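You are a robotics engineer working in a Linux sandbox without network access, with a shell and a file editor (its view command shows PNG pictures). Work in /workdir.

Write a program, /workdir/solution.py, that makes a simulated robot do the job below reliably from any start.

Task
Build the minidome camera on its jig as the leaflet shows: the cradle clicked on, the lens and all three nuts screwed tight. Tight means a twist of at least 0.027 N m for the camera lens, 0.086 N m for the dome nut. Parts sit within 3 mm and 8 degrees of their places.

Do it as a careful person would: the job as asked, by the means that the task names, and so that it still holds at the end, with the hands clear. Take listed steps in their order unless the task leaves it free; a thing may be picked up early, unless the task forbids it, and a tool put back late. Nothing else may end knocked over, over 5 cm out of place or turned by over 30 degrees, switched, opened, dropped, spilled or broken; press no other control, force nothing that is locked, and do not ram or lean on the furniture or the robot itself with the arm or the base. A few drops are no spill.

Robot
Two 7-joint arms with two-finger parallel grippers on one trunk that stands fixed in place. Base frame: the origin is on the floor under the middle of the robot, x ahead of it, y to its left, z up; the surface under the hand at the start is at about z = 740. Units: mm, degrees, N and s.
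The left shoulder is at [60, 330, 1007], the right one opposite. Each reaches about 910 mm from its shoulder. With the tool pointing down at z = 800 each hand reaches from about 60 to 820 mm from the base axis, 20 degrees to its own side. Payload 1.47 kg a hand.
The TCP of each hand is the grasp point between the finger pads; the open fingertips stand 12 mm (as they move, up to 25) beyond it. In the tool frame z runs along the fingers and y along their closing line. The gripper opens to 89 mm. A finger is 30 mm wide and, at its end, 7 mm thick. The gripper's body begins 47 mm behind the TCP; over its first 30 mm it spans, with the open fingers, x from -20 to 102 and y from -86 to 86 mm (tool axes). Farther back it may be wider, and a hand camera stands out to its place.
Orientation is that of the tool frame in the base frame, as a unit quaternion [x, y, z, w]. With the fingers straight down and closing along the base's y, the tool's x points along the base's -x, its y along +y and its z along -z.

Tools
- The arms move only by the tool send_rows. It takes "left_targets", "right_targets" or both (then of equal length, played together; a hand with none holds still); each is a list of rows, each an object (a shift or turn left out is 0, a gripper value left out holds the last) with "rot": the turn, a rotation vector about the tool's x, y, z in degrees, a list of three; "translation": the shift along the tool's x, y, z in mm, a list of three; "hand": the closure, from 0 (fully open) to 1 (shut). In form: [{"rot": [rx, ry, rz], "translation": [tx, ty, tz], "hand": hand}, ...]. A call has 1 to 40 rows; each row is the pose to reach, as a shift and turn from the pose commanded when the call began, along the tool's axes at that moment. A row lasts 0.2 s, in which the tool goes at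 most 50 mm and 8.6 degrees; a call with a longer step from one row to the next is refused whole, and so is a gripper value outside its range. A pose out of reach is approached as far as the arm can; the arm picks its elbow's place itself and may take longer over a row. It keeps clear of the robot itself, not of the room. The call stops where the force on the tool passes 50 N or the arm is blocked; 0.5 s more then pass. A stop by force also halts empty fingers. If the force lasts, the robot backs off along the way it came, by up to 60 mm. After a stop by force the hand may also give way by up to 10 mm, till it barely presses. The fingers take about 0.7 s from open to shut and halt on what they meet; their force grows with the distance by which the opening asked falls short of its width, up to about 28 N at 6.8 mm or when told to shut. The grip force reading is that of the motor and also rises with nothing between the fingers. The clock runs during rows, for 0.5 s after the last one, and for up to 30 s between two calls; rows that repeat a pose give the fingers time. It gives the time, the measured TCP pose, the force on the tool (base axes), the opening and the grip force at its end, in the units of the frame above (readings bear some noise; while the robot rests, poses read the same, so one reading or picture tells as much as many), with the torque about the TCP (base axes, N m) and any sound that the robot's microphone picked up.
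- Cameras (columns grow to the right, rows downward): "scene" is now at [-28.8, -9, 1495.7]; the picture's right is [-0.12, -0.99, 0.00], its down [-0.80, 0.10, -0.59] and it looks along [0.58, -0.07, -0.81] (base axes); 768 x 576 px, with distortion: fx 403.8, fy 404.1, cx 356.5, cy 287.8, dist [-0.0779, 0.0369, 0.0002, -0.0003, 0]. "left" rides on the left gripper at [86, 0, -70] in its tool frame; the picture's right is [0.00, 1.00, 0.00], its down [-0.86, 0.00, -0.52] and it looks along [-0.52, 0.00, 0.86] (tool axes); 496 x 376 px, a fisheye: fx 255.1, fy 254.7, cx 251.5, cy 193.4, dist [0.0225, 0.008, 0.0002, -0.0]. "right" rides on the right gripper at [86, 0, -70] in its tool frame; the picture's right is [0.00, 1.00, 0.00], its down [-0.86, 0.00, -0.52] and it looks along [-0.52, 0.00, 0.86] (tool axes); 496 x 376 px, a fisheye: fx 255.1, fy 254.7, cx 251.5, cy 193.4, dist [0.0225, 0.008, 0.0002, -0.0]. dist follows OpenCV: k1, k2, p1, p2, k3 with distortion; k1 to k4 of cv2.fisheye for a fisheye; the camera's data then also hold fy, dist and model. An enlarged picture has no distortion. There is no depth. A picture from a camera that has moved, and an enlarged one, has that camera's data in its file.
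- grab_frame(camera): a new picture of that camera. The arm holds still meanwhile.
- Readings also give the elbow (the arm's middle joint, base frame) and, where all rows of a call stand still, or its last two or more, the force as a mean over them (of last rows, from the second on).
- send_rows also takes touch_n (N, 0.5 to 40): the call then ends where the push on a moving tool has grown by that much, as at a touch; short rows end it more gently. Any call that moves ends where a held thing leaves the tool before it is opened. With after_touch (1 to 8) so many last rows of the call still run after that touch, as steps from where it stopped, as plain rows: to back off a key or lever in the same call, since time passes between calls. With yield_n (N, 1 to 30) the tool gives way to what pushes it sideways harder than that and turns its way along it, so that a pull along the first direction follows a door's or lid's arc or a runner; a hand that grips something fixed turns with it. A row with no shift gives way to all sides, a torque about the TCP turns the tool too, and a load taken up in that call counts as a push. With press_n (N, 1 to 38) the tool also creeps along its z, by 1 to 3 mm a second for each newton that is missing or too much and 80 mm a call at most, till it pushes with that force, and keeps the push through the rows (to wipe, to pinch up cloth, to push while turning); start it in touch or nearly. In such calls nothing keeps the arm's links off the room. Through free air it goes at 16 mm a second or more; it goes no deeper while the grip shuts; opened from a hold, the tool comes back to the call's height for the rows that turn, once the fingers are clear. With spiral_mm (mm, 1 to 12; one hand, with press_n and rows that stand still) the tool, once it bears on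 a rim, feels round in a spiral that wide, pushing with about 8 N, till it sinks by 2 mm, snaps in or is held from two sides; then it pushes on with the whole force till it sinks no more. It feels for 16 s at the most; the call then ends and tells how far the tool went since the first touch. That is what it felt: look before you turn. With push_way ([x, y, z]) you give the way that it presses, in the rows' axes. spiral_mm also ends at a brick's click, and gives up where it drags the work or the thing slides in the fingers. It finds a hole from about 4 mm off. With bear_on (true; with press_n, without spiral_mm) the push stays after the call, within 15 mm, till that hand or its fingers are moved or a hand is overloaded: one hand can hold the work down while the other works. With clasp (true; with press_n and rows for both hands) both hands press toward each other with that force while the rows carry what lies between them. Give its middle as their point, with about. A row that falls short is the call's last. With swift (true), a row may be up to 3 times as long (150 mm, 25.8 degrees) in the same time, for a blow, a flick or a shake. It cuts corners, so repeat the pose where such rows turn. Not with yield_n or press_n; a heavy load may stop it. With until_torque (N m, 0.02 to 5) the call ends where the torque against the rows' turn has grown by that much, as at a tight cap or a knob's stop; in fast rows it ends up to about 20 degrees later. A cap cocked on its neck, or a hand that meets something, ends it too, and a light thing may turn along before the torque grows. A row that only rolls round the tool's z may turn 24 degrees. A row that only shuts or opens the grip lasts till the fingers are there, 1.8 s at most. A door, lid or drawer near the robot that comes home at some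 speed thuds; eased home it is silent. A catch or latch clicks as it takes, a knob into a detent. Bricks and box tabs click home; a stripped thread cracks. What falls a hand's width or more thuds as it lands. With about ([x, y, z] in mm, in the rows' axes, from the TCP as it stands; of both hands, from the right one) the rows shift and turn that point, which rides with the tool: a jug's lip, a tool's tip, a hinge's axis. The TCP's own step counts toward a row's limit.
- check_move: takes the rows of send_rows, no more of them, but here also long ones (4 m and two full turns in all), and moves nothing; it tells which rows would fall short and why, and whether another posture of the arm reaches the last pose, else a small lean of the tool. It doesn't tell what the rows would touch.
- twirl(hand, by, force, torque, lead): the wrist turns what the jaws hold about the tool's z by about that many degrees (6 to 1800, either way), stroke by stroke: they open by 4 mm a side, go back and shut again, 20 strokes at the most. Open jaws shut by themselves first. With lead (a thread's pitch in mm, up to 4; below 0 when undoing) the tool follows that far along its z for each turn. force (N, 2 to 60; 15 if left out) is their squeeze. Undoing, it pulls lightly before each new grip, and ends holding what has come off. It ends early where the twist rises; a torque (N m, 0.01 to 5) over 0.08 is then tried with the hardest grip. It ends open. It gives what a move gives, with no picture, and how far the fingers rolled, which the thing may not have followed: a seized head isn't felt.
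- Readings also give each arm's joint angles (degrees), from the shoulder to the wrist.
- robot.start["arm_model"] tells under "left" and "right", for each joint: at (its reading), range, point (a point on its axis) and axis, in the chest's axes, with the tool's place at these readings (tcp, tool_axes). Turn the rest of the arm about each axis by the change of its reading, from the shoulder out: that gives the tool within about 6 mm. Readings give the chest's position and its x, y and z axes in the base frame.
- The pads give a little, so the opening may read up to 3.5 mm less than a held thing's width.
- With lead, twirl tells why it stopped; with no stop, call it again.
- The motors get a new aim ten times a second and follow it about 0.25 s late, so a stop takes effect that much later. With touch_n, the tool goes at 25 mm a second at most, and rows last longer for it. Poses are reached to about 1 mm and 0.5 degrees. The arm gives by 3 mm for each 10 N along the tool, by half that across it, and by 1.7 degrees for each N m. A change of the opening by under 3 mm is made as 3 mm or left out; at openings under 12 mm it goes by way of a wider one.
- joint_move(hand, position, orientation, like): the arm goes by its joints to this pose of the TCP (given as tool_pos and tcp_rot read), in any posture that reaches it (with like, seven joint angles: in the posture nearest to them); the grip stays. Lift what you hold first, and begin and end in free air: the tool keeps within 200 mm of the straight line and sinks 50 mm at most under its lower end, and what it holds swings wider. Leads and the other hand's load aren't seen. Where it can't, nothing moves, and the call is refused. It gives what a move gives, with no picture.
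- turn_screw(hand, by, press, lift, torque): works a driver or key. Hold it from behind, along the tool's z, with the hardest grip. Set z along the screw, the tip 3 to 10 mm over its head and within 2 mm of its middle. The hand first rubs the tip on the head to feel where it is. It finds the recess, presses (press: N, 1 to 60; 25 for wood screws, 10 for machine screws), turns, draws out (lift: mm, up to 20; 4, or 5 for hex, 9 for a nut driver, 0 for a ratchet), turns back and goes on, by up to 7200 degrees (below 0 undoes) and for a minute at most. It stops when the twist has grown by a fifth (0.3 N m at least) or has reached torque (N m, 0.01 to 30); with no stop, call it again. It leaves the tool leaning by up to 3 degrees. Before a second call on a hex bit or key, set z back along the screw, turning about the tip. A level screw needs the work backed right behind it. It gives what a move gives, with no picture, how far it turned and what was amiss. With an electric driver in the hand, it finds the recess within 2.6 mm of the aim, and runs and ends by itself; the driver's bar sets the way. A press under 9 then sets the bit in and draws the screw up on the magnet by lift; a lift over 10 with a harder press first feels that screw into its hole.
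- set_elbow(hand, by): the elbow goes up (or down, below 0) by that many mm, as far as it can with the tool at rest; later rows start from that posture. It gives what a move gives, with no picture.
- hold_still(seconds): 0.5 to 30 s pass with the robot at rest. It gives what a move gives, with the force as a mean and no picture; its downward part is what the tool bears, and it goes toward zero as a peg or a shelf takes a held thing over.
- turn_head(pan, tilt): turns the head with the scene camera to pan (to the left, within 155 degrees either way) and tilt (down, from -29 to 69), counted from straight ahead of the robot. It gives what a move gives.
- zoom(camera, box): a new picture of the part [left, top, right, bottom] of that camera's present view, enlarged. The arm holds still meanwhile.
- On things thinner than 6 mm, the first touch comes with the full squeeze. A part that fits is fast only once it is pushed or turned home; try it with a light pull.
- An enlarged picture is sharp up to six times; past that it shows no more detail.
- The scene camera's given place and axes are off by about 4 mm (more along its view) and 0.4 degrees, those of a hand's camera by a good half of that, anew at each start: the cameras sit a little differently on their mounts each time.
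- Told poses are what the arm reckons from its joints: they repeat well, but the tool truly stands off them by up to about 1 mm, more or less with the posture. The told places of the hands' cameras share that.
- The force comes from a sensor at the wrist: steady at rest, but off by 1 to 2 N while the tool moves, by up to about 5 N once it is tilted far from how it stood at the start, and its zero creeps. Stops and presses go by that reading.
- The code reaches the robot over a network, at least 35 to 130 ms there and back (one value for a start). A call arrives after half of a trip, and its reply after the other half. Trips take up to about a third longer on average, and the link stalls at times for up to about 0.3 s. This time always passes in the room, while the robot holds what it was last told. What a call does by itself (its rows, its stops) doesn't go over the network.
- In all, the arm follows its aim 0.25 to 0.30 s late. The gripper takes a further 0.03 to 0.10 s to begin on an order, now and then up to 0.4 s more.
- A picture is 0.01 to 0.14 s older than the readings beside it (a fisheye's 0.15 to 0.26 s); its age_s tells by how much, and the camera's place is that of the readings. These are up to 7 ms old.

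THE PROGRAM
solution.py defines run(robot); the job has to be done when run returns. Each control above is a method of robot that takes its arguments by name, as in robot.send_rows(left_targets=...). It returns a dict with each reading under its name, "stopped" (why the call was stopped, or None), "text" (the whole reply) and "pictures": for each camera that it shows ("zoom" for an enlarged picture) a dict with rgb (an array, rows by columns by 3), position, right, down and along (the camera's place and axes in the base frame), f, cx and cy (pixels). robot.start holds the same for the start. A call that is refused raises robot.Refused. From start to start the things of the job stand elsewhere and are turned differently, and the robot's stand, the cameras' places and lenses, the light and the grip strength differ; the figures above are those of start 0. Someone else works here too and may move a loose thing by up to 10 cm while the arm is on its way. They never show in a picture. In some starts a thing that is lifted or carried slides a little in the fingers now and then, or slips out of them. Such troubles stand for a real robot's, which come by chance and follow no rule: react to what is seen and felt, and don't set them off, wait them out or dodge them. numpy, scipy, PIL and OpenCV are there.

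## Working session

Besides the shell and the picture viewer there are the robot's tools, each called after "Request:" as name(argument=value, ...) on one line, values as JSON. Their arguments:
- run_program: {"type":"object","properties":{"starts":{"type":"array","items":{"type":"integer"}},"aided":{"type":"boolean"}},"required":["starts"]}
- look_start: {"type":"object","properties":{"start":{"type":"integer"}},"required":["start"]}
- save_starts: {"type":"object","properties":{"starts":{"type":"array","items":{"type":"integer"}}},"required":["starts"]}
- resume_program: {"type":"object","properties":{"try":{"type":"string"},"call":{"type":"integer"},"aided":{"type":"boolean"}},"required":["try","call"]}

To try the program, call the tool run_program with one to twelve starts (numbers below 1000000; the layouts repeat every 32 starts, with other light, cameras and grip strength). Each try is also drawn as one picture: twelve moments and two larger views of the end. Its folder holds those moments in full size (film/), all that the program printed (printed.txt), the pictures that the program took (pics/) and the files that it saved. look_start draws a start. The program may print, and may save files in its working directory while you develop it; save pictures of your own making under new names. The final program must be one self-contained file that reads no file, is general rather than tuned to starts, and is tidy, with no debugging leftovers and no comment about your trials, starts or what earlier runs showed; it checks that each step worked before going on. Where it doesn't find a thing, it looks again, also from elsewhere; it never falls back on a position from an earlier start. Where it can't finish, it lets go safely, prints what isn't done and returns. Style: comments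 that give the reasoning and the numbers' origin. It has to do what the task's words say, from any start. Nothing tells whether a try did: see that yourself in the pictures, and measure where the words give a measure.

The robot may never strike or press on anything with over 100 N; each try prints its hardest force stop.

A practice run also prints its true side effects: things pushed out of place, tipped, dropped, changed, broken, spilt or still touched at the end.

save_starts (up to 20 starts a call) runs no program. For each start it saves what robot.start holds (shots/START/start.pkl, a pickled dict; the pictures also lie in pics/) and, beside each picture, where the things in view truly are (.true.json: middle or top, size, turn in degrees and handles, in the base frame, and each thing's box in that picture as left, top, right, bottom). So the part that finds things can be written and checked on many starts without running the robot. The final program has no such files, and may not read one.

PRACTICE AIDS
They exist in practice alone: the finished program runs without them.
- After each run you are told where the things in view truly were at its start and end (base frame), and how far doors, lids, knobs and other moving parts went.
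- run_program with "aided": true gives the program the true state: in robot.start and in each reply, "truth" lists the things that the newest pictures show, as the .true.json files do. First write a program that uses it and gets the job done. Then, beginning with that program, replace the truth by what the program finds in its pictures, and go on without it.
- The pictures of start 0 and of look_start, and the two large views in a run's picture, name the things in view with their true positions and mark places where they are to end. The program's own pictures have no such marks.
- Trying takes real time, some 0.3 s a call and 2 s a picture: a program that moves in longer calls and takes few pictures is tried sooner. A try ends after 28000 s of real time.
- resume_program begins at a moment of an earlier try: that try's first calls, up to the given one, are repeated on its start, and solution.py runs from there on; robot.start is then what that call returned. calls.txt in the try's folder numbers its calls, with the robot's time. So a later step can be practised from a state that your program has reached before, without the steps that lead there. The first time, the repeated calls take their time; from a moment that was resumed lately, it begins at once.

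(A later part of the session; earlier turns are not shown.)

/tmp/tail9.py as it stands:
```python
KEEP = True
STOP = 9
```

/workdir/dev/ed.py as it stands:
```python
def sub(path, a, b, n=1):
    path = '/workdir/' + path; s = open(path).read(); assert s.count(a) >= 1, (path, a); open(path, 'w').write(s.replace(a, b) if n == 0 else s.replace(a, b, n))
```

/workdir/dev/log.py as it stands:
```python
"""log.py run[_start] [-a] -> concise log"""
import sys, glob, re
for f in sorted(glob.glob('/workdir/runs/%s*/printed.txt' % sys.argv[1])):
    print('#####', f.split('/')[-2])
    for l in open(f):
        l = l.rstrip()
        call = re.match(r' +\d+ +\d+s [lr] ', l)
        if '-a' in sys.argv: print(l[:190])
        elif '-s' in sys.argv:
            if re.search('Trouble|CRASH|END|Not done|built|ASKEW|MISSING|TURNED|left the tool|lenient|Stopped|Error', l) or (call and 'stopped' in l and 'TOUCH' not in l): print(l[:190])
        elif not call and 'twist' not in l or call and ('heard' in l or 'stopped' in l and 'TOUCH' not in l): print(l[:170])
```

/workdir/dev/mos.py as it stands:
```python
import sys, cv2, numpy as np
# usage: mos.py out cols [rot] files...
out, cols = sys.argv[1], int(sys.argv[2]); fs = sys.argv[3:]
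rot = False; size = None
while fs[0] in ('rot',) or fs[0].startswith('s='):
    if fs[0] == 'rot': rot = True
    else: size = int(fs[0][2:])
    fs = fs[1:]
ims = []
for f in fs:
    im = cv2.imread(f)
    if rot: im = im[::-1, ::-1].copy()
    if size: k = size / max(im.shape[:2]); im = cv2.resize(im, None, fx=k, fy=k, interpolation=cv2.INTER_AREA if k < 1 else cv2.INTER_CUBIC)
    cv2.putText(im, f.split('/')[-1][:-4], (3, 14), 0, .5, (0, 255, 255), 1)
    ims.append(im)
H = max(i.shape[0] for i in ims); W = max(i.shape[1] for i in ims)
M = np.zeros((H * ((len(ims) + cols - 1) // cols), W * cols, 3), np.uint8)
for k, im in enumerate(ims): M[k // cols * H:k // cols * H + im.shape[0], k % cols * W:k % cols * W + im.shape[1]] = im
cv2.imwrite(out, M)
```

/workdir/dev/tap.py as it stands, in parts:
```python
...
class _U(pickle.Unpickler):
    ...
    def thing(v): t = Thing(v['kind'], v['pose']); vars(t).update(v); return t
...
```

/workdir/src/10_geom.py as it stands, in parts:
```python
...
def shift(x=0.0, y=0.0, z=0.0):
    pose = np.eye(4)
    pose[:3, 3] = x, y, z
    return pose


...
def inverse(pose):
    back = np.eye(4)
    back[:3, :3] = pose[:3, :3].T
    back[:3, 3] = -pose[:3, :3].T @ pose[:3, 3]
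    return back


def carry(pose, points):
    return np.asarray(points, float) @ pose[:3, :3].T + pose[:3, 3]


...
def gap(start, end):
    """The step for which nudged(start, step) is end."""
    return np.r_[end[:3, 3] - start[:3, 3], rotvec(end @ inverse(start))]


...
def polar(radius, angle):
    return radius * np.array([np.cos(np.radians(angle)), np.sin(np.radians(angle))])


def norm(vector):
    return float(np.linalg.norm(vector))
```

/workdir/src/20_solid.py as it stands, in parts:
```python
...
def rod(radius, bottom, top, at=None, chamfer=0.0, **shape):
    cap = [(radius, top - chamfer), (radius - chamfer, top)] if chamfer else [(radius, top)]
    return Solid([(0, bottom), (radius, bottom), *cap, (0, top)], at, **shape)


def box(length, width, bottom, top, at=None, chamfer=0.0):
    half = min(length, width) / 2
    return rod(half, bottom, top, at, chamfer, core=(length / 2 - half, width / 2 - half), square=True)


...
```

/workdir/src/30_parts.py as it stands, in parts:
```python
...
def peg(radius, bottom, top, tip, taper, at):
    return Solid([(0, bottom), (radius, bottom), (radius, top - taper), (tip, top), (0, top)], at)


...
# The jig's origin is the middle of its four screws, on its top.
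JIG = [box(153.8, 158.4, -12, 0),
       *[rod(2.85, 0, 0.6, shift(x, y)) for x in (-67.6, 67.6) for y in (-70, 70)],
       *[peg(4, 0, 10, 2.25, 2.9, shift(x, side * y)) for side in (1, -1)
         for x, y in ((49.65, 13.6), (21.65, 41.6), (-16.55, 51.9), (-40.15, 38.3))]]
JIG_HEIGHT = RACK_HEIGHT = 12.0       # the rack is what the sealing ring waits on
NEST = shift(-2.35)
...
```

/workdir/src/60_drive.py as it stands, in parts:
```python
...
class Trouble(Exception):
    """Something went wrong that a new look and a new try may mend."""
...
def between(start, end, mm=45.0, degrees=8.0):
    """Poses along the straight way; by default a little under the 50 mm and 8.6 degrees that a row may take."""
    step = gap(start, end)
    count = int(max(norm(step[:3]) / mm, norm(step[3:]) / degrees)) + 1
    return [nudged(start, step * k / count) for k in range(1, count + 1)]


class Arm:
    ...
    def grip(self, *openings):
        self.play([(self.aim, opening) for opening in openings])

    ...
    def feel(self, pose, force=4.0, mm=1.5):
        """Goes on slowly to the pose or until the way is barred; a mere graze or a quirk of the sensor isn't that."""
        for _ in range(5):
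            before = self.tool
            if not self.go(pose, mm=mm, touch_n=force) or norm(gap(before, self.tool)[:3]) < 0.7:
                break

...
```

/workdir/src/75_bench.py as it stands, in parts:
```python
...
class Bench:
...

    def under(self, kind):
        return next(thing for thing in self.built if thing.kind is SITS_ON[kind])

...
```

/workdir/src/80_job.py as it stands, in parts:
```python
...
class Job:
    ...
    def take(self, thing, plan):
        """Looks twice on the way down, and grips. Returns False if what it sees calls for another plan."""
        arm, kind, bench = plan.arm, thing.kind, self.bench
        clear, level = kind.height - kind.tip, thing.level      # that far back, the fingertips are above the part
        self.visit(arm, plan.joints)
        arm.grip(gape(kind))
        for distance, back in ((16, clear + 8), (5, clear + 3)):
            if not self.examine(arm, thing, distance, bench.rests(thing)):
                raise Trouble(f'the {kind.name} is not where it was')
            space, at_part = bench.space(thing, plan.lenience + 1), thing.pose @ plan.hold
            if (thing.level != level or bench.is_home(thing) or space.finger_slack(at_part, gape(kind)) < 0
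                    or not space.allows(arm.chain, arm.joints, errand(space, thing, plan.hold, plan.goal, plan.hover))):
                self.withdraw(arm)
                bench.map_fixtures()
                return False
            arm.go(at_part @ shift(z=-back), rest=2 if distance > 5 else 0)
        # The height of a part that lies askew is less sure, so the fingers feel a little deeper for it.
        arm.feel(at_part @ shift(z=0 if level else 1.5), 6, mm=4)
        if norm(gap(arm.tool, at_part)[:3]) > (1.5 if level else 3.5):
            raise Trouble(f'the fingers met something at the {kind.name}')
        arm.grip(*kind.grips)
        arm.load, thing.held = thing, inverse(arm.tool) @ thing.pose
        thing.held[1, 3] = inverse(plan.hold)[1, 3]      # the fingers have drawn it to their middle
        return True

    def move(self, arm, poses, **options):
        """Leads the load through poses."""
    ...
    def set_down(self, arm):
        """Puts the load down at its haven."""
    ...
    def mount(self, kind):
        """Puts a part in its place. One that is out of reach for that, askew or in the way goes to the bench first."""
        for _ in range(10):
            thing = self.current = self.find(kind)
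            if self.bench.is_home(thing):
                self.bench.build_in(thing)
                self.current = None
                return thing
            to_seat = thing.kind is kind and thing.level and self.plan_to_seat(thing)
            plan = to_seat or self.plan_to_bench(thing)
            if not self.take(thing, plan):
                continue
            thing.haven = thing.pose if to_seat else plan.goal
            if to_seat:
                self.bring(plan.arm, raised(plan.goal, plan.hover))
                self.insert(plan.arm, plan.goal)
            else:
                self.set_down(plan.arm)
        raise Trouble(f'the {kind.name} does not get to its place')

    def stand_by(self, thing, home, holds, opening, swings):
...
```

```bash
cd /workdir && python3 dev/log.py 026_start5 -a | sed -n 30,110p | cut -c1-200
```

```text
   33    54s l 3 rows  -> [640.2, 60.3, 864.1] F[0.2, -0.1, 0.1] Tz0.000 w20.3/0
   level 0.10
== mount base after call 33 t 54 real 59
   plan right tilt 0 0.1s yaw -118 -> -118 goal [540.  60. 740.] [ 24.  43.  -0.  69.   0.  68. -38.]
   34    57s l joint_move  dq 0 -> [350.9, 329.8, 1179.9] F[-0.4, 0.0, 0.3] Tz0.000 w20.3/0
   35    59s r joint_move  dq 1 -> [665.6, -65.4, 884.2] F[0.5, -0.1, 0.3] Tz0.000 w19.6/0
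   36    60s r 1 rows hand 0.68  -> [665.6, -65.7, 884.6] F[0.3, 0.0, 0.0] Tz0.000 w27.5/0
      see 37 board loose ok ASKEW 4.7 [664.46 -65.47 753.94] moved [-1.1   0.42  1.94 -2.28] | L 0.73 z-0.3 F 0.85 z-1.0 l4.7 | 0.3s
   plan right tilt 0 0.1s yaw -120 -> -120 goal [540.  60. 740.] [ 25.  49.  -0.  58.  -2.  78. -35.]
   38    62s r joint_move  dq 0 -> [666.7, -63.5, 887.1] F[0.3, 0.0, 0.2] Tz-0.010 w27.5/0
   39    63s r 1 rows hand 0.68  -> [666.8, -63.6, 887.2] F[0.2, -0.3, 0.3] Tz-0.010 w27.5/0
      see 40 board loose ok ASKEW 5.2 [664.41 -65.72 753.96] moved [-0.05 -0.25  0.02  0.3 ] | L 0.87 z-3.0 F 0.86 z-3.5 l0.9 | 0.3s
   41    65s r 4 rows  -> [662.3, -68.8, 801.3] F[-0.2, 0.2, 0.1] Tz0.000 w27.5/0
      see 42 board loose ok ASKEW 4.3 [664.87 -65.74 753.7 ] moved [ 0.45 -0.01 -0.25  0.19] | L 0.69 z-2.5 F 0.74 z-1.5 l0.9 | 0.3s
   43    66s r 1 rows  -> [662.2, -69.7, 795.9] F[0.0, 0.1, 0.2] Tz-0.010 w27.5/0
   44    68s r 4 rows {'touch_n': 6} -> [661.5, -70.4, 785.8] F[0.4, -0.1, 0.0] Tz-0.010 w27.5/0
   45    69s r 3 rows hand 1.00  -> [661.7, -70.5, 785.8] F[-0.2, -0.3, 0.1] Tz0.020 w14.0/28
   46    71s r 10 rows  -> [637.0, -46.0, 814.0] F[0.0, -0.1, 0.1] Tz0.010 w0.0/23 stopped in row 4 (right hand): the held thing left the tool; the commanded pose is now the measured one
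Trouble: stopped in row 4 (right hand): the held thing left the tool; the commanded pose is now the measured one
   47    72s r 1 rows hand 0.93  -> [636.9, -46.2, 814.4] F[0.3, -0.2, 0.1] Tz-0.010 w5.9/0
   48    73s r 2 rows  -> [636.9, -45.9, 864.5] F[-0.1, -0.5, -0.1] Tz-0.010 w5.9/0
   49    75s r joint_move  dq 1 -> [349.9, -304.8, 1180.2] F[0.6, 0.1, 0.4] Tz-0.010 w5.9/0
   50    76s r turn_head {'pan': -8.0, 'tilt': 50} -> [350.1, -304.7, 1180.2] F[0.4, -0.1, 0.7] Tz-0.010 w5.9/0
   stock base(501,318) cover(679,-271) ring(749,102) board(666,-66) ir(677,-373) nut(592,-446) nut(806,-174) nut(770,-81) cradle(622,161) block(376,79) hood(455,-348) lens(424,-299)  wall -5
   plan right tilt 0 0.1s yaw 62 -> 122 goal [540.  60. 740.] [ 23.  41.  -0.  72.   0.  67. 141.]
   60    91s r joint_move  dq 3 -> [661.8, -73.1, 884.4] F[0.5, 0.0, -0.2] Tz0.000 w5.9/0
   61    92s r 1 rows hand 0.68  -> [661.7, -72.8, 884.4] F[0.4, -0.2, -0.1] Tz0.000 w28.1/0
      see 62 board loose ok ASKEW 4.7 [664.18 -65.98 753.96] moved [-1.33 -0.02  1.96 -1.85] | L 0.62 z-1.9 F 0.83 z-0.4 l4.7 | 0.4s
   plan right tilt 0 0.1s yaw 60 -> 120 goal [540.  60. 740.] [ 25.  47.  -0.  61.  -3.  75. 146.]
   63    94s r joint_move  dq 1 -> [664.0, -62.7, 886.1] F[-0.1, -0.2, -0.1] Tz-0.010 w28.1/0
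   64    95s r 1 rows hand 0.68  -> [664.1, -62.7, 886.2] F[-0.2, -0.2, -0.2] Tz-0.010 w28.1/0
      see 65 board loose ok ASKEW 4.7 [664.31 -65.88 753.96] moved [0.12 0.1  0.   0.16] | L 0.90 z-2.3 F 0.87 z-2.4 l0.8 | 0.3s
   66    97s r 4 rows  -> [661.9, -69.0, 801.4] F[-0.2, -0.2, 0.0] Tz-0.020 w28.1/0
      see 67 board loose ok ASKEW 4.8 [664.56 -66.11 753.93] moved [ 0.25 -0.23 -0.03 -0.09] | L 0.77 z-1.2 F 0.77 z-1.2 l0.1 | 0.3s
   68    98s r 1 rows  -> [661.8, -69.8, 796.4] F[0.2, 0.2, 0.0] Tz-0.010 w28.1/0
   69   100s r 4 rows {'touch_n': 6} -> [661.8, -70.4, 785.3] F[-0.3, -0.5, 0.0] Tz-0.010 w28.1/0
   70   101s r 3 rows hand 1.00  -> [661.6, -70.2, 785.4] F[-0.3, -0.2, 0.4] Tz0.030 w14.0/28
   71   103s r 13 rows  -> [644.3, -53.6, 811.6] F[-0.1, 0.1, 0.2] Tz-0.010 w0.0/22 stopped in row 4 (right hand): the held thing left the tool; the commanded pose is now the measured one
Trouble: stopped in row 4 (right hand): the held thing left the tool; the commanded pose is now the measured one
   72   104s r 1 rows hand 0.93  -> [644.2, -53.2, 811.3] F[-0.1, -0.2, -0.1] Tz-0.010 w5.9/0
   73   105s r 2 rows  -> [644.5, -53.4, 865.3] F[0.2, -0.2, -0.1] Tz0.000 w5.9/0
   74   110s r joint_move  dq 1 -> [350.1, -304.9, 1180.1] F[-0.1, 0.3, -0.1] Tz-0.020 w5.9/0
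   75   111s r turn_head {'pan': -8.0, 'tilt': 50} -> [350.2, -304.7, 1180.0] F[-0.2, 0.1, 0.0] Tz-0.010 w5.9/0
   stock base(501,318) cover(679,-271) ring(749,102) board(665,-66) ir(677,-373) nut(592,-446) nut(806,-174) nut(770,-81) cradle(622,161) block(376,79) hood(455,-348) lens(424,-299)  wall -5
   plan right tilt 0 0.1s yaw -118 -> -58 goal [540.  60. 740.] [ 23.  41.  -0.  72.   0.  67. -38.]
   85   125s r joint_move  dq 1 -> [661.5, -73.0, 884.3] F[0.0, -0.5, -0.2] Tz-0.040 w5.9/0
   86   126s r 1 rows hand 0.68  -> [661.4, -72.7, 884.4] F[0.2, 0.0, 0.1] Tz0.000 w28.1/0
      see 87 board loose ok ASKEW 4.8 [664.38 -65.95 753.97] moved [-1.04  0.07  1.97 -1.84] | L 0.76 z-0.1 F 0.84 z-0.3 l4.8 | 0.4s
   plan right tilt 0 0.1s yaw -120 -> -60 goal [540.  60. 740.] [ 25.  49.  -0.  58.  -2.  78. -35.]
   88   128s r joint_move  dq 1 -> [667.1, -64.5, 886.5] F[-0.1, -0.1, -0.2] Tz-0.010 w28.1/0
   89   128s r 1 rows hand 0.68  -> [667.1, -64.1, 886.9] F[0.0, -0.3, -0.2] Tz-0.010 w28.1/0
      see 90 board loose ok ASKEW 5.2 [664.27 -65.8  753.94] moved [-0.11  0.15 -0.04  0.37] | L 0.89 z-2.9 F 0.88 z-3.4 l0.9 | 0.4s
   91   130s r 4 rows  -> [661.7, -69.4, 801.1] F[-0.3, 0.2, 0.0] Tz0.000 w28.1/0
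      see 92 board loose ok ASKEW 4.4 [664.87 -65.53 753.75] moved [ 0.6   0.27 -0.18  0.24] | L 0.71 z-2.7 F 0.75 z-1.7 l0.9 | 0.4s
   93   132s r 1 rows  -> [661.7, -69.4, 796.6] F[0.2, -0.1, -0.1] Tz-0.010 w28.1/0
   94   133s r 4 rows {'touch_n': 6} -> [661.8, -70.5, 785.7] F[-0.3, -0.5, 0.2] Tz0.010 w28.1/0
   95   135s r 3 rows hand 1.00  -> [661.8, -70.4, 785.7] F[-0.3, -0.2, -0.3] Tz0.030 w14.0/17
   96   136s r 13 rows  -> [649.6, -58.3, 813.7] F[-0.2, -0.1, -0.1] Tz0.000 w0.0/23 stopped in row 3 (right hand): the held thing left the tool; the commanded pose is now the measured one
Trouble: stopped in row 3 (right hand): the held thing left the tool; the commanded pose is now the measured one
   97   137s r 1 rows hand 0.93  -> [649.6, -58.1, 813.6] F[-0.1, -0.1, 0.0] Tz0.000 w5.9/0
   98   138s r 2 rows  -> [649.6, -58.8, 864.2] F[-0.4, -0.2, -0.7] Tz-0.010 w5.9/0
   99   141s r joint_move  dq 1 -> [349.8, -305.2, 1179.9] F[-0.1, 0.0, 0.3] Tz-0.010 w5.9/0
  100   142s r turn_head {'pan': -8.0, 'tilt': 50} -> [350.0, -305.2, 1179.8] F[0.5, 0.1, 0.3] Tz0.000 w5.9/0
   stock base(501,318) cover(679,-271) ring(749,102) board(665,-66) ir(677,-373) nut(592,-446) nut(806,-174) nut(770,-81) cradle(622,161) block(376,79) hood(455,-348) lens(424,-299)  wall -5
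   plan right tilt 0 0.1s yaw -119 -> -119 goal [540.  60. 740.] [ 24.  43.  -0.  69.   0.  68. -38.]
  110   155s r joint_move  dq 1 -> [665.8, -66.0, 884.8] F[0.1, 0.3, 0.0] Tz0.000 w5.9/0
  111   156s r 1 rows hand 0.68  -> [665.6, -66.2, 884.9] F[0.3, -0.1, 0.1] Tz0.000 w28.1/0
      see 112 board loose ok ASKEW 4.6 [664.36 -65.76 753.91] moved [-1.08  0.19  1.91 -1.75] | L 0.73 z-1.0 F 0.83 z-0.7 l4.6 | 0.4s
   plan right tilt 0 0.1s yaw -120 -> -120 goal [540.  60. 740.] [ 25.  48.  -0.  58.  -2.  77. -35.]
  113   158s r joint_move  dq 0 -> [666.8, -64.0, 887.0] F[0.1, -0.1, -0.1] Tz0.000 w28.1/0
  114   159s r 1 rows hand 0.68  -> [666.8, -64.1, 887.1] F[0.1, -0.1, -0.2] Tz0.000 w28.1/0
      see 115 board loose ok ASKEW 5.2 [664.33 -65.66 753.92] moved [-0.02  0.11  0.02  0.33] | L 0.87 z-2.5 F 0.86 z-3.2 l0.9 | 0.4s
  116   161s r 4 rows  -> [662.1, -69.1, 800.9] F[0.0, 0.2, 0.5] Tz-0.020 w28.1/0
      see 117 board loose ok ASKEW 4.4 [664.84 -65.41 753.75] moved [ 0.5   0.25 -0.17  0.3 ] | L 0.68 z-2.5 F 0.73 z-1.5 l0.9 | 0.4s
  118   162s r 1 rows  -> [662.1, -69.2, 796.4] F[-0.2, 0.2, 0.3] Tz0.000 w28.1/0
  119   164s r 4 rows {'touch_n': 6} -> [662.0, -70.0, 785.5] F[0.3, -0.2, 0.2] Tz0.000 w28.1/0
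  120   165s r 3 rows hand 1.00  -> [661.9, -69.9, 785.6] F[0.1, -0.2, 0.7] Tz0.030 w14.0/27
  121   167s r 10 rows  -> [636.0, -44.0, 813.6] F[-0.3, -0.1, 0.1] Tz-0.020 w0.0/23 stopped in row 4 (right hand): the held thing left the tool; the commanded pose is now the measured one
Trouble: stopped in row 4 (right hand): the held thing left the tool; the commanded pose is now the measured one
  122   168s r 1 rows hand 0.93  -> [635.8, -44.4, 813.2] F[-0.3, -0.1, 0.0] Tz-0.010 w5.9/0
  123   169s r 2 rows  -> [635.3, -44.0, 863.8] F[-0.1, -0.2, 0.2] Tz0.010 w5.9/0
```

```bash
cd /workdir && python3 dev/log.py 026_start10 -a | sed -n '/mount board/,$p' | head -60 | cut -c1-200
```

```text
== mount board after call 69 t 114 real 119
   70   117s l joint_move  dq 1 -> [349.4, 330.3, 1180.0] F[0.2, 0.1, -0.5] Tz0.010 w22.1/0
   71   118s r turn_head {'pan': -8.0, 'tilt': 50} -> [350.2, -304.9, 1180.0] F[-0.1, 0.4, 0.0] Tz0.000 w88.8/0
   stock cover(655,-236) ir(432,-350) nut(479,-105) nut(756,-158) nut(769,-119) cradle(548,330) block(678,215) hood(780,-254) lens(413,-133) board?(751,-32)  wall -480
   81   131s r joint_move  dq 1 -> [709.7, -49.8, 861.7] F[0.1, 0.4, 1.1] Tz-0.020 w88.8/0
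   82   132s r 1 rows hand 0.00  -> [709.6, -49.8, 862.1] F[0.1, 0.3, 0.8] Tz-0.020 w88.8/0
      see 83 board loose ok ASKEW 12.3 [741.1  -32.22 746.1 ] moved [ -9.59   0.19   6.1  171.74] | L 0.38 z+6.1 F 0.41 z+6.5 l10.3 S 0.74 z+6.5 l12.3 | 7.2s
   plan right tilt 24 0.1s yaw -156 -> -154 goal [480. -20. 740.] [19. 48.  2. 66.  8. 53. -8.]
   84   141s r joint_move  dq 1 -> [732.7, -53.7, 877.5] F[-0.1, 0.0, 0.7] Tz-0.010 w88.8/0
   85   142s r 1 rows hand 0.68  -> [732.7, -54.0, 877.2] F[0.0, 0.0, 0.5] Tz-0.010 w27.7/0
      see 86 board loose ok ASKEW 16.4 [741.43 -32.73 747.78] moved [ 0.33 -0.51  1.68  0.5 ] | L 0.73 z+1.9 F 0.82 z+2.1 l4.8 | 0.5s
   plan right tilt 32 0.1s yaw -156 -> -154 goal [480. -20. 740.] [19. 44.  2. 74.  9. 46. -9.]
   87   145s r joint_move  dq 1 -> [728.8, -55.8, 877.3] F[0.0, 0.1, 0.6] Tz-0.010 w27.7/0
   88   146s r 1 rows hand 0.68  -> [728.9, -56.0, 877.4] F[0.0, 0.3, 0.7] Tz-0.020 w27.7/0
      see 89 board loose ok ASKEW 17.1 [741.52 -32.77 748.04] moved [ 0.09 -0.04  0.26  0.13] | L 0.82 z+0.1 F 0.81 z+0.1 l0.7 | 0.5s
   90   148s r 4 rows  -> [748.2, -36.4, 796.0] F[0.2, 0.1, 0.8] Tz0.000 w27.7/0
      see 91 board loose ok ASKEW 16.7 [741.33 -32.62 747.99] moved [-0.19  0.15 -0.05 -0.32] | L 0.85 z-0.5 F 0.85 z-0.4 l1.0 | 0.5s
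   92   150s r 1 rows  -> [748.5, -36.0, 790.9] F[0.3, 0.1, 0.5] Tz-0.010 w27.7/0
   93   151s r 4 rows {'touch_n': 6} -> [751.5, -33.5, 782.6] F[0.2, -0.8, 2.9] Tz0.010 w27.7/0
   94   153s r 3 rows hand 1.00  -> [751.0, -32.9, 781.1] F[0.0, 0.0, 0.4] Tz0.000 w14.0/26
   95   156s r 13 rows  -> [479.2, -19.9, 784.8] F[-0.2, 0.2, 1.4] Tz-0.020 w14.0/26
   96   159s r 10 rows {'touch_n': 4.0} -> [479.5, -19.4, 773.6] F[-0.2, 0.5, 2.2] Tz-0.020 w14.0/26 stopped in row 10 (right hand): TOUCH
   97   160s r 3 rows {'touch_n': 4.0} -> [479.5, -19.4, 773.6] F[-0.5, 0.2, 2.0] Tz-0.010 w14.0/26 stopped in row 3 (right hand): TOUCH
      lowered to -0.9
   98   161s r 1 rows hand 0.68  -> [479.5, -19.5, 773.5] F[-0.1, 0.2, 1.5] Tz-0.020 w28.0/0
   99   163s r 4 rows  -> [479.6, -19.6, 794.6] F[0.1, 0.5, 1.2] Tz-0.040 w28.0/0
  100   164s r 2 rows  -> [479.6, -19.5, 865.8] F[0.2, 0.3, 1.6] Tz-0.020 w28.0/0
   plan right tilt 0 0.1s yaw -64 -> 180 goal [647.73 -38.66 764.  ] [ 37.  16.  -0. 113.   0.  51. -79.]
  101   167s r joint_move  dq 1 -> [479.2, -19.2, 870.8] F[0.0, -0.3, 0.2] Tz0.010 w28.0/0
  102   168s r 1 rows hand 0.68  -> [479.2, -18.9, 871.0] F[0.2, 0.0, 0.0] Tz0.010 w28.0/0
      see 103 board loose ok [483.55 -24.08 740.  ] moved [ 3.55 -4.08  0.    0.98] | L 0.88 z-0.5 F 0.89 z+0.1 l1.2 | 0.4s
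  104   170s r 4 rows  -> [482.3, -22.8, 784.9] F[0.2, 0.0, 0.1] Tz0.010 w28.0/0
      see 105 board loose ok [483.65 -24.5  740.  ] moved [ 0.1  -0.42  0.   -0.04] | L 0.84 z-0.2 F 0.86 z-0.3 l0.6 | 0.4s
  106   171s r 1 rows  -> [482.6, -22.8, 780.0] F[0.1, 0.1, 0.0] Tz0.010 w28.0/0
  107   173s r 4 rows {'touch_n': 6} -> [482.8, -23.5, 771.3] F[0.2, 0.3, 0.0] Tz0.010 w28.0/0
  108   174s r 3 rows hand 1.00  -> [482.8, -23.4, 771.5] F[0.3, 0.1, 0.1] Tz0.010 w14.0/25
  109   179s r 20 rows  -> [648.8, -38.8, 817.0] F[0.0, -0.1, -0.3] Tz0.010 w14.0/26
      see 110 board held ok [647.02 -39.06 785.5 ] moved [-0.39 -0.21  0.    0.28] | L 0.69 z-0.8 F 0.69 z-1.0 l0.7 S 0.71 z-0.2 l0.4 | 1.1s
      sight 110 base [647.93 -38.88 752.  ] moved [ 0.19 -0.22  0.25] rise 0.60 sup 0.86
  111   182s r 3 rows  -> [649.9, -38.7, 805.3] F[0.2, -0.2, -0.1] Tz0.010 w14.0/26
  112   184s r 7 rows {'touch_n': 4.0} -> [649.6, -38.9, 797.1] F[0.3, -0.1, -0.1] Tz0.010 w14.0/26
      lowered to 1.6
  113   185s r 1 rows hand 0.68  -> [649.6, -38.9, 797.2] F[0.1, -0.1, 0.1] Tz0.000 w28.0/0
  114   187s r 4 rows  -> [649.5, -38.8, 818.7] F[-0.1, 0.1, 0.1] Tz0.000 w28.0/0
      see 115 board set ok [648.18 -38.99 764.  ] moved [ 0.25 -0.1   0.   -0.09] | L 0.78 z-1.4 F 0.83 z-0.2 l1.3 | 0.5s
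  116   188s r 2 rows  -> [649.6, -38.6, 864.8] F[0.1, -0.2, -0.2] Tz0.000 w28.0/0
  117   190s r 1 rows hand 0.62  -> [649.9, -38.7, 865.2] F[0.0, -0.2, -0.1] Tz0.000 w33.9/0
  118   192s r joint_move  dq 1 -> [350.0, -305.0, 1180.1] F[0.5, -0.1, 0.2] Tz0.010 w33.9/0
Not done: the sensor cradle, the sensor block, the camera lens, the infrared ring, the lens hood, the dome cover, the dome nut, the dome nut, the dome nut, tightening the nuts
END t 192 real 210
```

```bash
cd /workdir && sed -n 40,48p runs/026_start5/calls.txt | cut -c1-150; cat > solution.py <<'E'
import numpy as np
def run(robot):
    def go(t=(0,0,0), r=(0,0,0), n=1, **k):
        o = robot.send_rows(right_targets=[{'translation': list(t), 'rot': list(r)}]*3, **k)
        print(t, r, o['right_tool_pos'], o['right_force'], o['right_ft_torque'], o['right_width'], o['stopped'])
        return o
    robot.zoom(camera='right', box=[150, 100, 350, 300])
    for i in range(12):
        o = go((-1, 0, 0))
        if o['stopped']: break
    robot.zoom(camera='right', box=[150, 100, 350, 300])
    for i in range(8):
        o = go((0, 0, -1))
        if o['stopped']: break
    robot.zoom(camera='right', box=[150, 100, 350, 300])
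E
```

```text
40 63.0 s zoom
41 64.8 s send_rows
42 64.9 s zoom
43 66.0 s send_rows
44 67.5 s send_rows
45 69.1 s send_rows
46 70.6 s send_rows
47 71.6 s send_rows
48 72.7 s send_rows
```

Request:
resume_program(try="026_start5", call=45)

```text
start 5: the program ran to its end; ended at 91 s after 21 calls; force stops 0; side effects: none; picture: runs/027_start5/film.png
truly, at the start (base frame, mm): dome base middle [503.0, 317.0, 756.0], turned -5.0 degrees; blue sealing ring middle [748.0, 101.0, 754.0], turned -90.0 degrees; camera board middle [665.0, -66.0, 758.0], turned -120.0 degrees; sensor block middle [379.0, 78.0, 750.0], turned -92.0 degrees; infrared ring middle [677.0, -370.0, 744.0], turned 120.0 degrees; lens hood middle [456.0, -346.0, 745.0], turned 19.0 degrees; dome cover middle [689.0, -269.0, 768.0], turned -88.0 degrees; sensor cradle middle [622.0, 160.0, 749.0], turned 160.0 degrees; camera lens middle [427.0, -297.0, 749.0], turned -110.0 degrees; dome nut middle [593.0, -443.0, 747.0], turned 131.0 degrees; dome nut middle [769.0, -81.0, 747.0], turned -152.0 degrees; dome nut middle [804.0, -173.0, 747.0], turned -64.0 degrees; yellow network plug middle [661.0, 376.0, 746.0], turned -90.0 degrees
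truly, at the end (base frame, mm): dome base middle [503.0, 317.0, 756.0], turned -5.0 degrees; blue sealing ring middle [748.0, 101.0, 754.0], turned -90.0 degrees; camera board middle [663.0, -68.0, 759.0], turned -120.0 degrees; sensor block middle [379.0, 78.0, 750.0], turned -92.0 degrees; infrared ring middle [677.0, -370.0, 744.0], turned 120.0 degrees; lens hood middle [456.0, -346.0, 745.0], turned 19.0 degrees; dome cover middle [689.0, -269.0, 768.0], turned -88.0 degrees; sensor cradle middle [622.0, 160.0, 749.0], turned 160.0 degrees; camera lens middle [427.0, -297.0, 749.0], turned -110.0 degrees; dome nut middle [593.0, -443.0, 747.0], turned 131.0 degrees; dome nut middle [769.0, -81.0, 747.0], turned -152.0 degrees; dome nut middle [804.0, -173.0, 747.0], turned -64.0 degrees; leaflet middle [945.0, -89.0, 873.0], turned -90.0 degrees; dome screw carton middle [988.0, -364.0, 777.0], turned -87.0 degrees; gel crimp carton middle [993.0, 201.0, 757.0], turned -92.0 degrees; drying sachet carton middle [878.0, -464.0, 757.0], turned -152.0 degrees
(-1, 0, 0) (0, 0, 0) [661.6, -70.6, 785.8] [2.3, 2.3, -0.3] [0.08, 0.14, -0.06] 14.0 None
(-1, 0, 0) (0, 0, 0) [661.6, -70.6, 785.8] [2.0, 3.7, -0.2] [0.0, -0.02, 0.0] 14.0 None
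(-1, 0, 0) (0, 0, 0) [661.5, -70.7, 785.8] [5.7, 5.6, -0.3] [0.04, 0.03, -0.04] 14.0 None
(-1, 0, 0) (0, 0, 0) [661.5, -70.7, 785.8] [5.5, 5.7, -0.3] [0.03, 0.0, -0.05] 14.0 None
(-1, 0, 0) (0, 0, 0) [661.4, -70.8, 785.8] [6.7, 6.8, -0.2] [0.07, 0.01, -0.08] 14.0 None
(-1, 0, 0) (0, 0, 0) [661.2, -71.0, 785.9] [9.2, 8.0, -0.1] [0.13, -0.14, -0.03] 14.0 None
(-1, 0, 0) (0, 0, 0) [661.1, -71.2, 786.0] [8.7, 9.2, 0.1] [0.16, -0.25, -0.03] 14.0 None
(-1, 0, 0) (0, 0, 0) [660.9, -71.4, 786.2] [11.0, 10.6, 0.0] [0.17, -0.25, -0.05] 14.0 None
(-1, 0, 0) (0, 0, 0) [660.6, -71.7, 786.5] [12.0, 10.7, 0.0] [0.22, -0.23, -0.1] 14.0 None
(-1, 0, 0) (0, 0, 0) [658.0, -78.1, 789.9] [0.5, 0.1, 1.8] [0.06, 0.02, 0.0] 0.0 stopped in row 1 (right hand): the held thing left the tool; the commanded pose is now the measured one
(0, 0, -1) (0, 0, 0) [659.1, -77.3, 791.7] [0.3, 0.1, 0.2] [-0.01, 0.06, -0.01] 0.0 None
(0, 0, -1) (0, 0, 0) [659.1, -77.4, 792.9] [0.6, -0.3, 0.1] [0.05, 0.11, -0.01] 0.0 None
(0, 0, -1) (0, 0, 0) [659.1, -77.2, 793.7] [0.0, 0.1, -0.1] [-0.01, 0.02, 0.0] 0.0 None
(0, 0, -1) (0, 0, 0) [659.2, -77.3, 794.9] [0.0, 0.0, 0.2] [0.01, 0.02, -0.02] 0.0 None
(0, 0, -1) (0, 0, 0) [659.0, -77.1, 795.8] [0.0, -0.4, 0.1] [0.05, 0.0, -0.02] 0.0 None
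(0, 0, -1) (0, 0, 0) [659.2, -77.2, 796.9] [0.0, -0.2, -0.1] [0.02, 0.01, -0.01] 0.0 None
(0, 0, -1) (0, 0, 0) [659.2, -77.3, 797.8] [0.1, 0.1, 0.3] [-0.01, 0.02, 0.0] 0.0 None
(0, 0, -1) (0, 0, 0) [659.2, -76.9, 798.9] [0.1, 0.0, 0.2] [-0.01, 0.02, -0.01] 0.0 None
```

```bash
cd /workdir && ls runs/027_start5/pics | tail; python3 dev/mos.py pics/a.png 3 $(ls runs/027_start5/pics/*zoom*.png | tail -3) 2>&1 | tail -1
```

```text
056_zoom.json
056_zoom.png
069_zoom.json
069_zoom.png
080_zoom.json
080_zoom.png
```

View /workdir/pics/a.png

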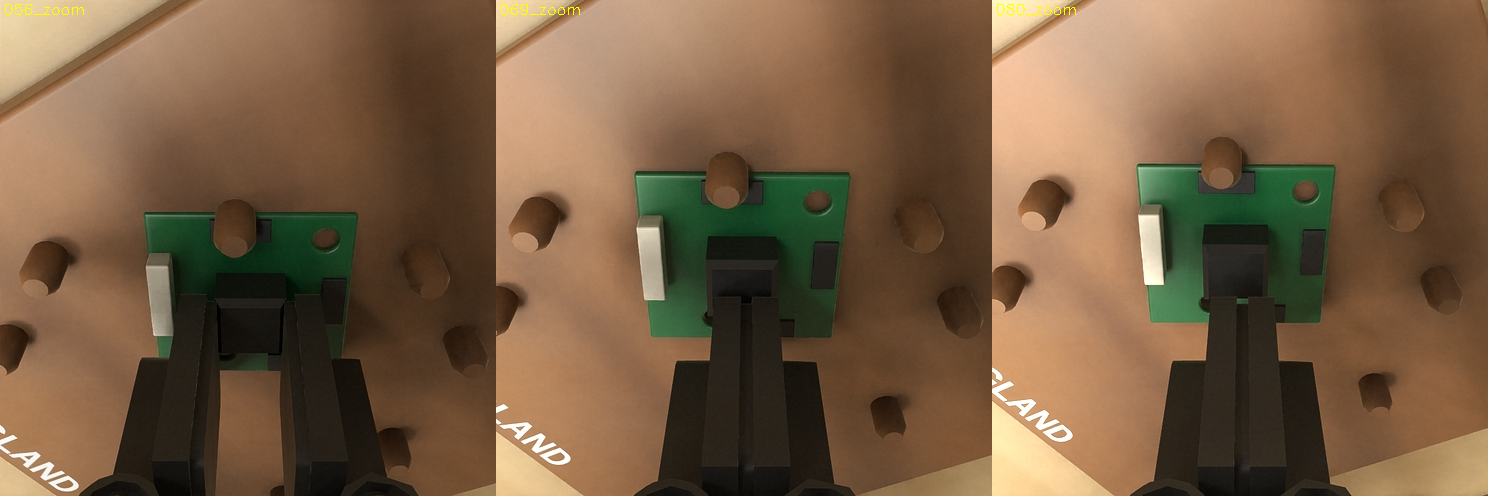

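```bash
cd /workdir && cat > solution.py <<'E'
import numpy as np
def run(robot):
    def go(t=(0,0,0), r=(0,0,0), n=3, hand=None, **k):
        o = robot.send_rows(right_targets=[{'translation': list(t), 'rot': list(r), **({} if hand is None else {'hand': hand})}]*n, **k)
        print(t, r, o['right_tool_pos'], o['right_force'], o['right_ft_torque'], o['right_width'], o['stopped'])
        return o
    go(hand=0.68, n=1)
    go((6, 0, 0))
    go((0, 0, 1.0))
    go(hand=0.82, n=1); go(hand=1, n=1)
    robot.zoom(camera='right', box=[150, 100, 350, 300])
    for i in range(14):
        o = go((-2, 0, 0))
        if o['stopped']: break
    robot.zoom(camera='right', box=[150, 100, 350, 300])
    for i in range(4):
        o = go((0, 0, -3))
        if o['stopped']: break
    robot.zoom(camera='right', box=[150, 100, 350, 300])
E
```

```text
(no output)
```

Request:
resume_program(try="026_start5", call=45)

```text
start 5: the program ran to its end; ended at 97 s after 26 calls; force stops 0; side effects: md board is still touched; picture: runs/028_start5/film.png
truly, at the start (base frame, mm): dome base middle [503.0, 317.0, 756.0], turned -5.0 degrees; blue sealing ring middle [748.0, 101.0, 754.0], turned -90.0 degrees; camera board middle [665.0, -66.0, 758.0], turned -120.0 degrees; sensor block middle [379.0, 78.0, 750.0], turned -92.0 degrees; infrared ring middle [677.0, -370.0, 744.0], turned 120.0 degrees; lens hood middle [456.0, -346.0, 745.0], turned 19.0 degrees; dome cover middle [689.0, -269.0, 768.0], turned -88.0 degrees; sensor cradle middle [622.0, 160.0, 749.0], turned 160.0 degrees; camera lens middle [427.0, -297.0, 749.0], turned -110.0 degrees; dome nut middle [593.0, -443.0, 747.0], turned 131.0 degrees; dome nut middle [769.0, -81.0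, 747.0], turned -152.0 degrees; dome nut middle [804.0, -173.0, 747.0], turned -64.0 degrees; yellow network plug middle [661.0, 376.0, 746.0], turned -90.0 degrees
truly, at the end (base frame, mm): dome base middle [503.0, 317.0, 756.0], turned -5.0 degrees; blue sealing ring middle [748.0, 101.0, 754.0], turned -90.0 degrees; camera board middle [651.0, -91.0, 774.0], turned -120.0 degrees; sensor block middle [379.0, 78.0, 750.0], turned -92.0 degrees; infrared ring middle [677.0, -370.0, 744.0], turned 120.0 degrees; lens hood middle [456.0, -346.0, 745.0], turned 19.0 degrees; dome cover middle [689.0, -269.0, 768.0], turned -88.0 degrees; sensor cradle middle [622.0, 160.0, 749.0], turned 160.0 degrees; camera lens middle [427.0, -297.0, 749.0], turned -110.0 degrees; dome nut middle [769.0, -81.0, 747.0], turned -152.0 degrees; dome nut middle [804.0, -173.0, 747.0], turned -64.0 degrees; leaflet middle [945.0, -89.0, 873.0], turned -90.0 degrees; drying sachet carton middle [878.0, -464.0, 757.0], turned -152.0 degrees; gel crimp carton middle [993.0, 201.0, 757.0], turned -92.0 degrees
(0, 0, 0) (0, 0, 0) [661.6, -70.5, 785.9] [0.3, 0.0, -0.4] [0.0, 0.06, -0.01] 28.1 None
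(6, 0, 0) (0, 0, 0) [664.8, -65.7, 785.1] [-0.3, -0.4, 1.7] [0.02, 0.1, -0.01] 28.1 None
(0, 0, 1.0) (0, 0, 0) [664.9, -65.6, 785.1] [-0.1, -0.2, 2.8] [0.04, 0.04, 0.01] 28.1 None
(0, 0, 0) (0, 0, 0) [664.8, -65.7, 783.9] [0.2, 0.0, 0.1] [0.01, 0.04, -0.02] 16.0 None
(0, 0, 0) (0, 0, 0) [664.3, -65.7, 783.8] [-2.5, -1.0, 0.5] [0.14, -0.01, -0.04] 14.0 None
(-2, 0, 0) (0, 0, 0) [664.1, -66.3, 783.5] [1.0, 2.2, 0.2] [0.06, 0.03, 0.01] 14.0 None
(-2, 0, 0) (0, 0, 0) [663.9, -69.8, 785.6] [-0.2, -0.4, 0.7] [0.06, -0.01, -0.01] 14.0 None
(-2, 0, 0) (0, 0, 0) [661.4, -70.2, 784.0] [-0.1, 0.0, 0.4] [0.02, -0.01, -0.01] 14.0 None
(-2, 0, 0) (0, 0, 0) [660.6, -72.3, 783.9] [0.4, -0.1, -0.1] [0.02, 0.06, -0.01] 14.0 None
(-2, 0, 0) (0, 0, 0) [660.3, -74.2, 785.2] [0.5, 0.1, 0.0] [0.0, 0.08, -0.01] 14.0 None
(-2, 0, 0) (0, 0, 0) [659.0, -76.1, 784.7] [0.2, -0.2, 0.5] [0.04, 0.05, -0.01] 14.0 None
(-2, 0, 0) (0, 0, 0) [657.8, -77.8, 785.0] [0.3, 0.1, 0.0] [0.0, 0.05, 0.0] 14.0 None
(-2, 0, 0) (0, 0, 0) [657.2, -79.7, 785.3] [-0.2, 0.2, -0.1] [-0.02, -0.01, -0.01] 14.0 None
(-2, 0, 0) (0, 0, 0) [656.3, -80.4, 785.5] [0.2, 0.3, -0.4] [-0.04, 0.04, -0.01] 14.0 None
(-2, 0, 0) (0, 0, 0) [654.9, -82.1, 785.4] [0.3, -0.3, -0.3] [0.05, 0.05, -0.01] 14.0 None
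(-2, 0, 0) (0, 0, 0) [654.5, -84.2, 785.4] [0.3, 0.1, -0.1] [-0.01, 0.06, -0.02] 14.0 None
(-2, 0, 0) (0, 0, 0) [653.2, -86.3, 785.3] [0.1, -0.4, 0.0] [0.07, 0.03, 0.0] 14.0 None
(-2, 0, 0) (0, 0, 0) [651.8, -87.8, 786.1] [-0.2, 0.0, -0.1] [0.0, -0.02, 0.0] 14.0 None
(-2, 0, 0) (0, 0, 0) [650.7, -89.6, 786.4] [0.3, 0.3, -0.3] [-0.05, 0.05, -0.01] 14.0 None
(0, 0, -3) (0, 0, 0) [650.8, -89.6, 788.9] [-0.1, 0.1, -0.4] [-0.01, 0.0, -0.01] 14.0 None
(0, 0, -3) (0, 0, 0) [651.7, -88.8, 792.0] [0.2, -0.1, 0.2] [0.02, 0.04, -0.01] 14.0 None
(0, 0, -3) (0, 0, 0) [651.8, -88.8, 795.1] [0.0, -0.2, 0.1] [0.03, 0.01, -0.02] 14.0 None
(0, 0, -3) (0, 0, 0) [651.8, -89.0, 797.7] [0.1, -0.3, -0.3] [0.05, 0.03, -0.02] 14.0 None
```

```bash
cd /workdir && cat > /tmp/e.py <<'E'
exec(open('dev/ed.py').read())
sub('src/80_job.py', '''        # The height of a part that lies askew is less sure, so the fingers feel a little deeper for it.
        arm.feel(at_part @ shift(z=0 if level else 1.5), 6, mm=4)
        if norm(gap(arm.tool, at_part)[:3]) > (1.5 if level else 3.5):
            raise Trouble(f'the fingers met something at the {kind.name}')
''', '''        arm.feel(at_part, 6, mm=4)
        if norm(gap(arm.tool, at_part)[:3]) > (1.5 if level else 3.5):
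            raise Trouble(f'the fingers met something at the {kind.name}')
        if not level:       # then its height is less sure: close up to it, and feel a little deeper
            arm.grip(kind.grips[0])
            arm.feel(at_part @ shift(z=3.5), 3)
''')
sub('src/80_job.py', '''            else:
                self.set_down(plan.arm)
''', '''            else:
                self.move(plan.arm, between(thing.pose, self.bench.unhooked(thing), mm=1.5))
                self.set_down(plan.arm)
''')
sub('src/75_bench.py', '''    def under(self, kind):''', '''    def unhooked(self, thing):
        """The nearest pose 4 mm clear of the jig's pegs: a small part that is caught on one slides off, but won't lift."""
        if self.built or thing.kind.radius > 35:
            return thing.pose
        hull = cv2.convexHull(carry(inverse(self.jig) @ thing.pose, thing.kind.points)[:, :2].astype(np.float32))
        for distance, heading in itertools.product(range(0, 40, 2), range(0, 360, 15)):
            way = polar(distance, heading)
            if all(cv2.pointPolygonTest(hull, tuple(peg - way), True) < -8 for peg in PEGS):
                return self.jig @ shift(*way) @ inverse(self.jig) @ thing.pose
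        return thing.pose

    def under(self, kind):''')
sub('src/30_parts.py', '''JIG = [box(153.8, 158.4, -12, 0),
       *[rod(2.85, 0, 0.6, shift(x, y)) for x in (-67.6, 67.6) for y in (-70, 70)],
       *[peg(4, 0, 10, 2.25, 2.9, shift(x, side * y)) for side in (1, -1)
         for x, y in ((49.65, 13.6), (21.65, 41.6), (-16.55, 51.9), (-40.15, 38.3))]]
''', '''PEGS = [(x, side * y) for side in (1, -1) for x, y in ((49.65, 13.6), (21.65, 41.6), (-16.55, 51.9), (-40.15, 38.3))]
JIG = [box(153.8, 158.4, -12, 0),
       *[rod(2.85, 0, 0.6, shift(x, y)) for x in (-67.6, 67.6) for y in (-70, 70)],
       *[peg(4, 0, 10, 2.25, 2.9, shift(*at)) for at in PEGS]]
''')
E
python3 /tmp/e.py; python3 dev/build.py dev/tap.py /tmp/tail9.py
```

```text
2020 lines
```

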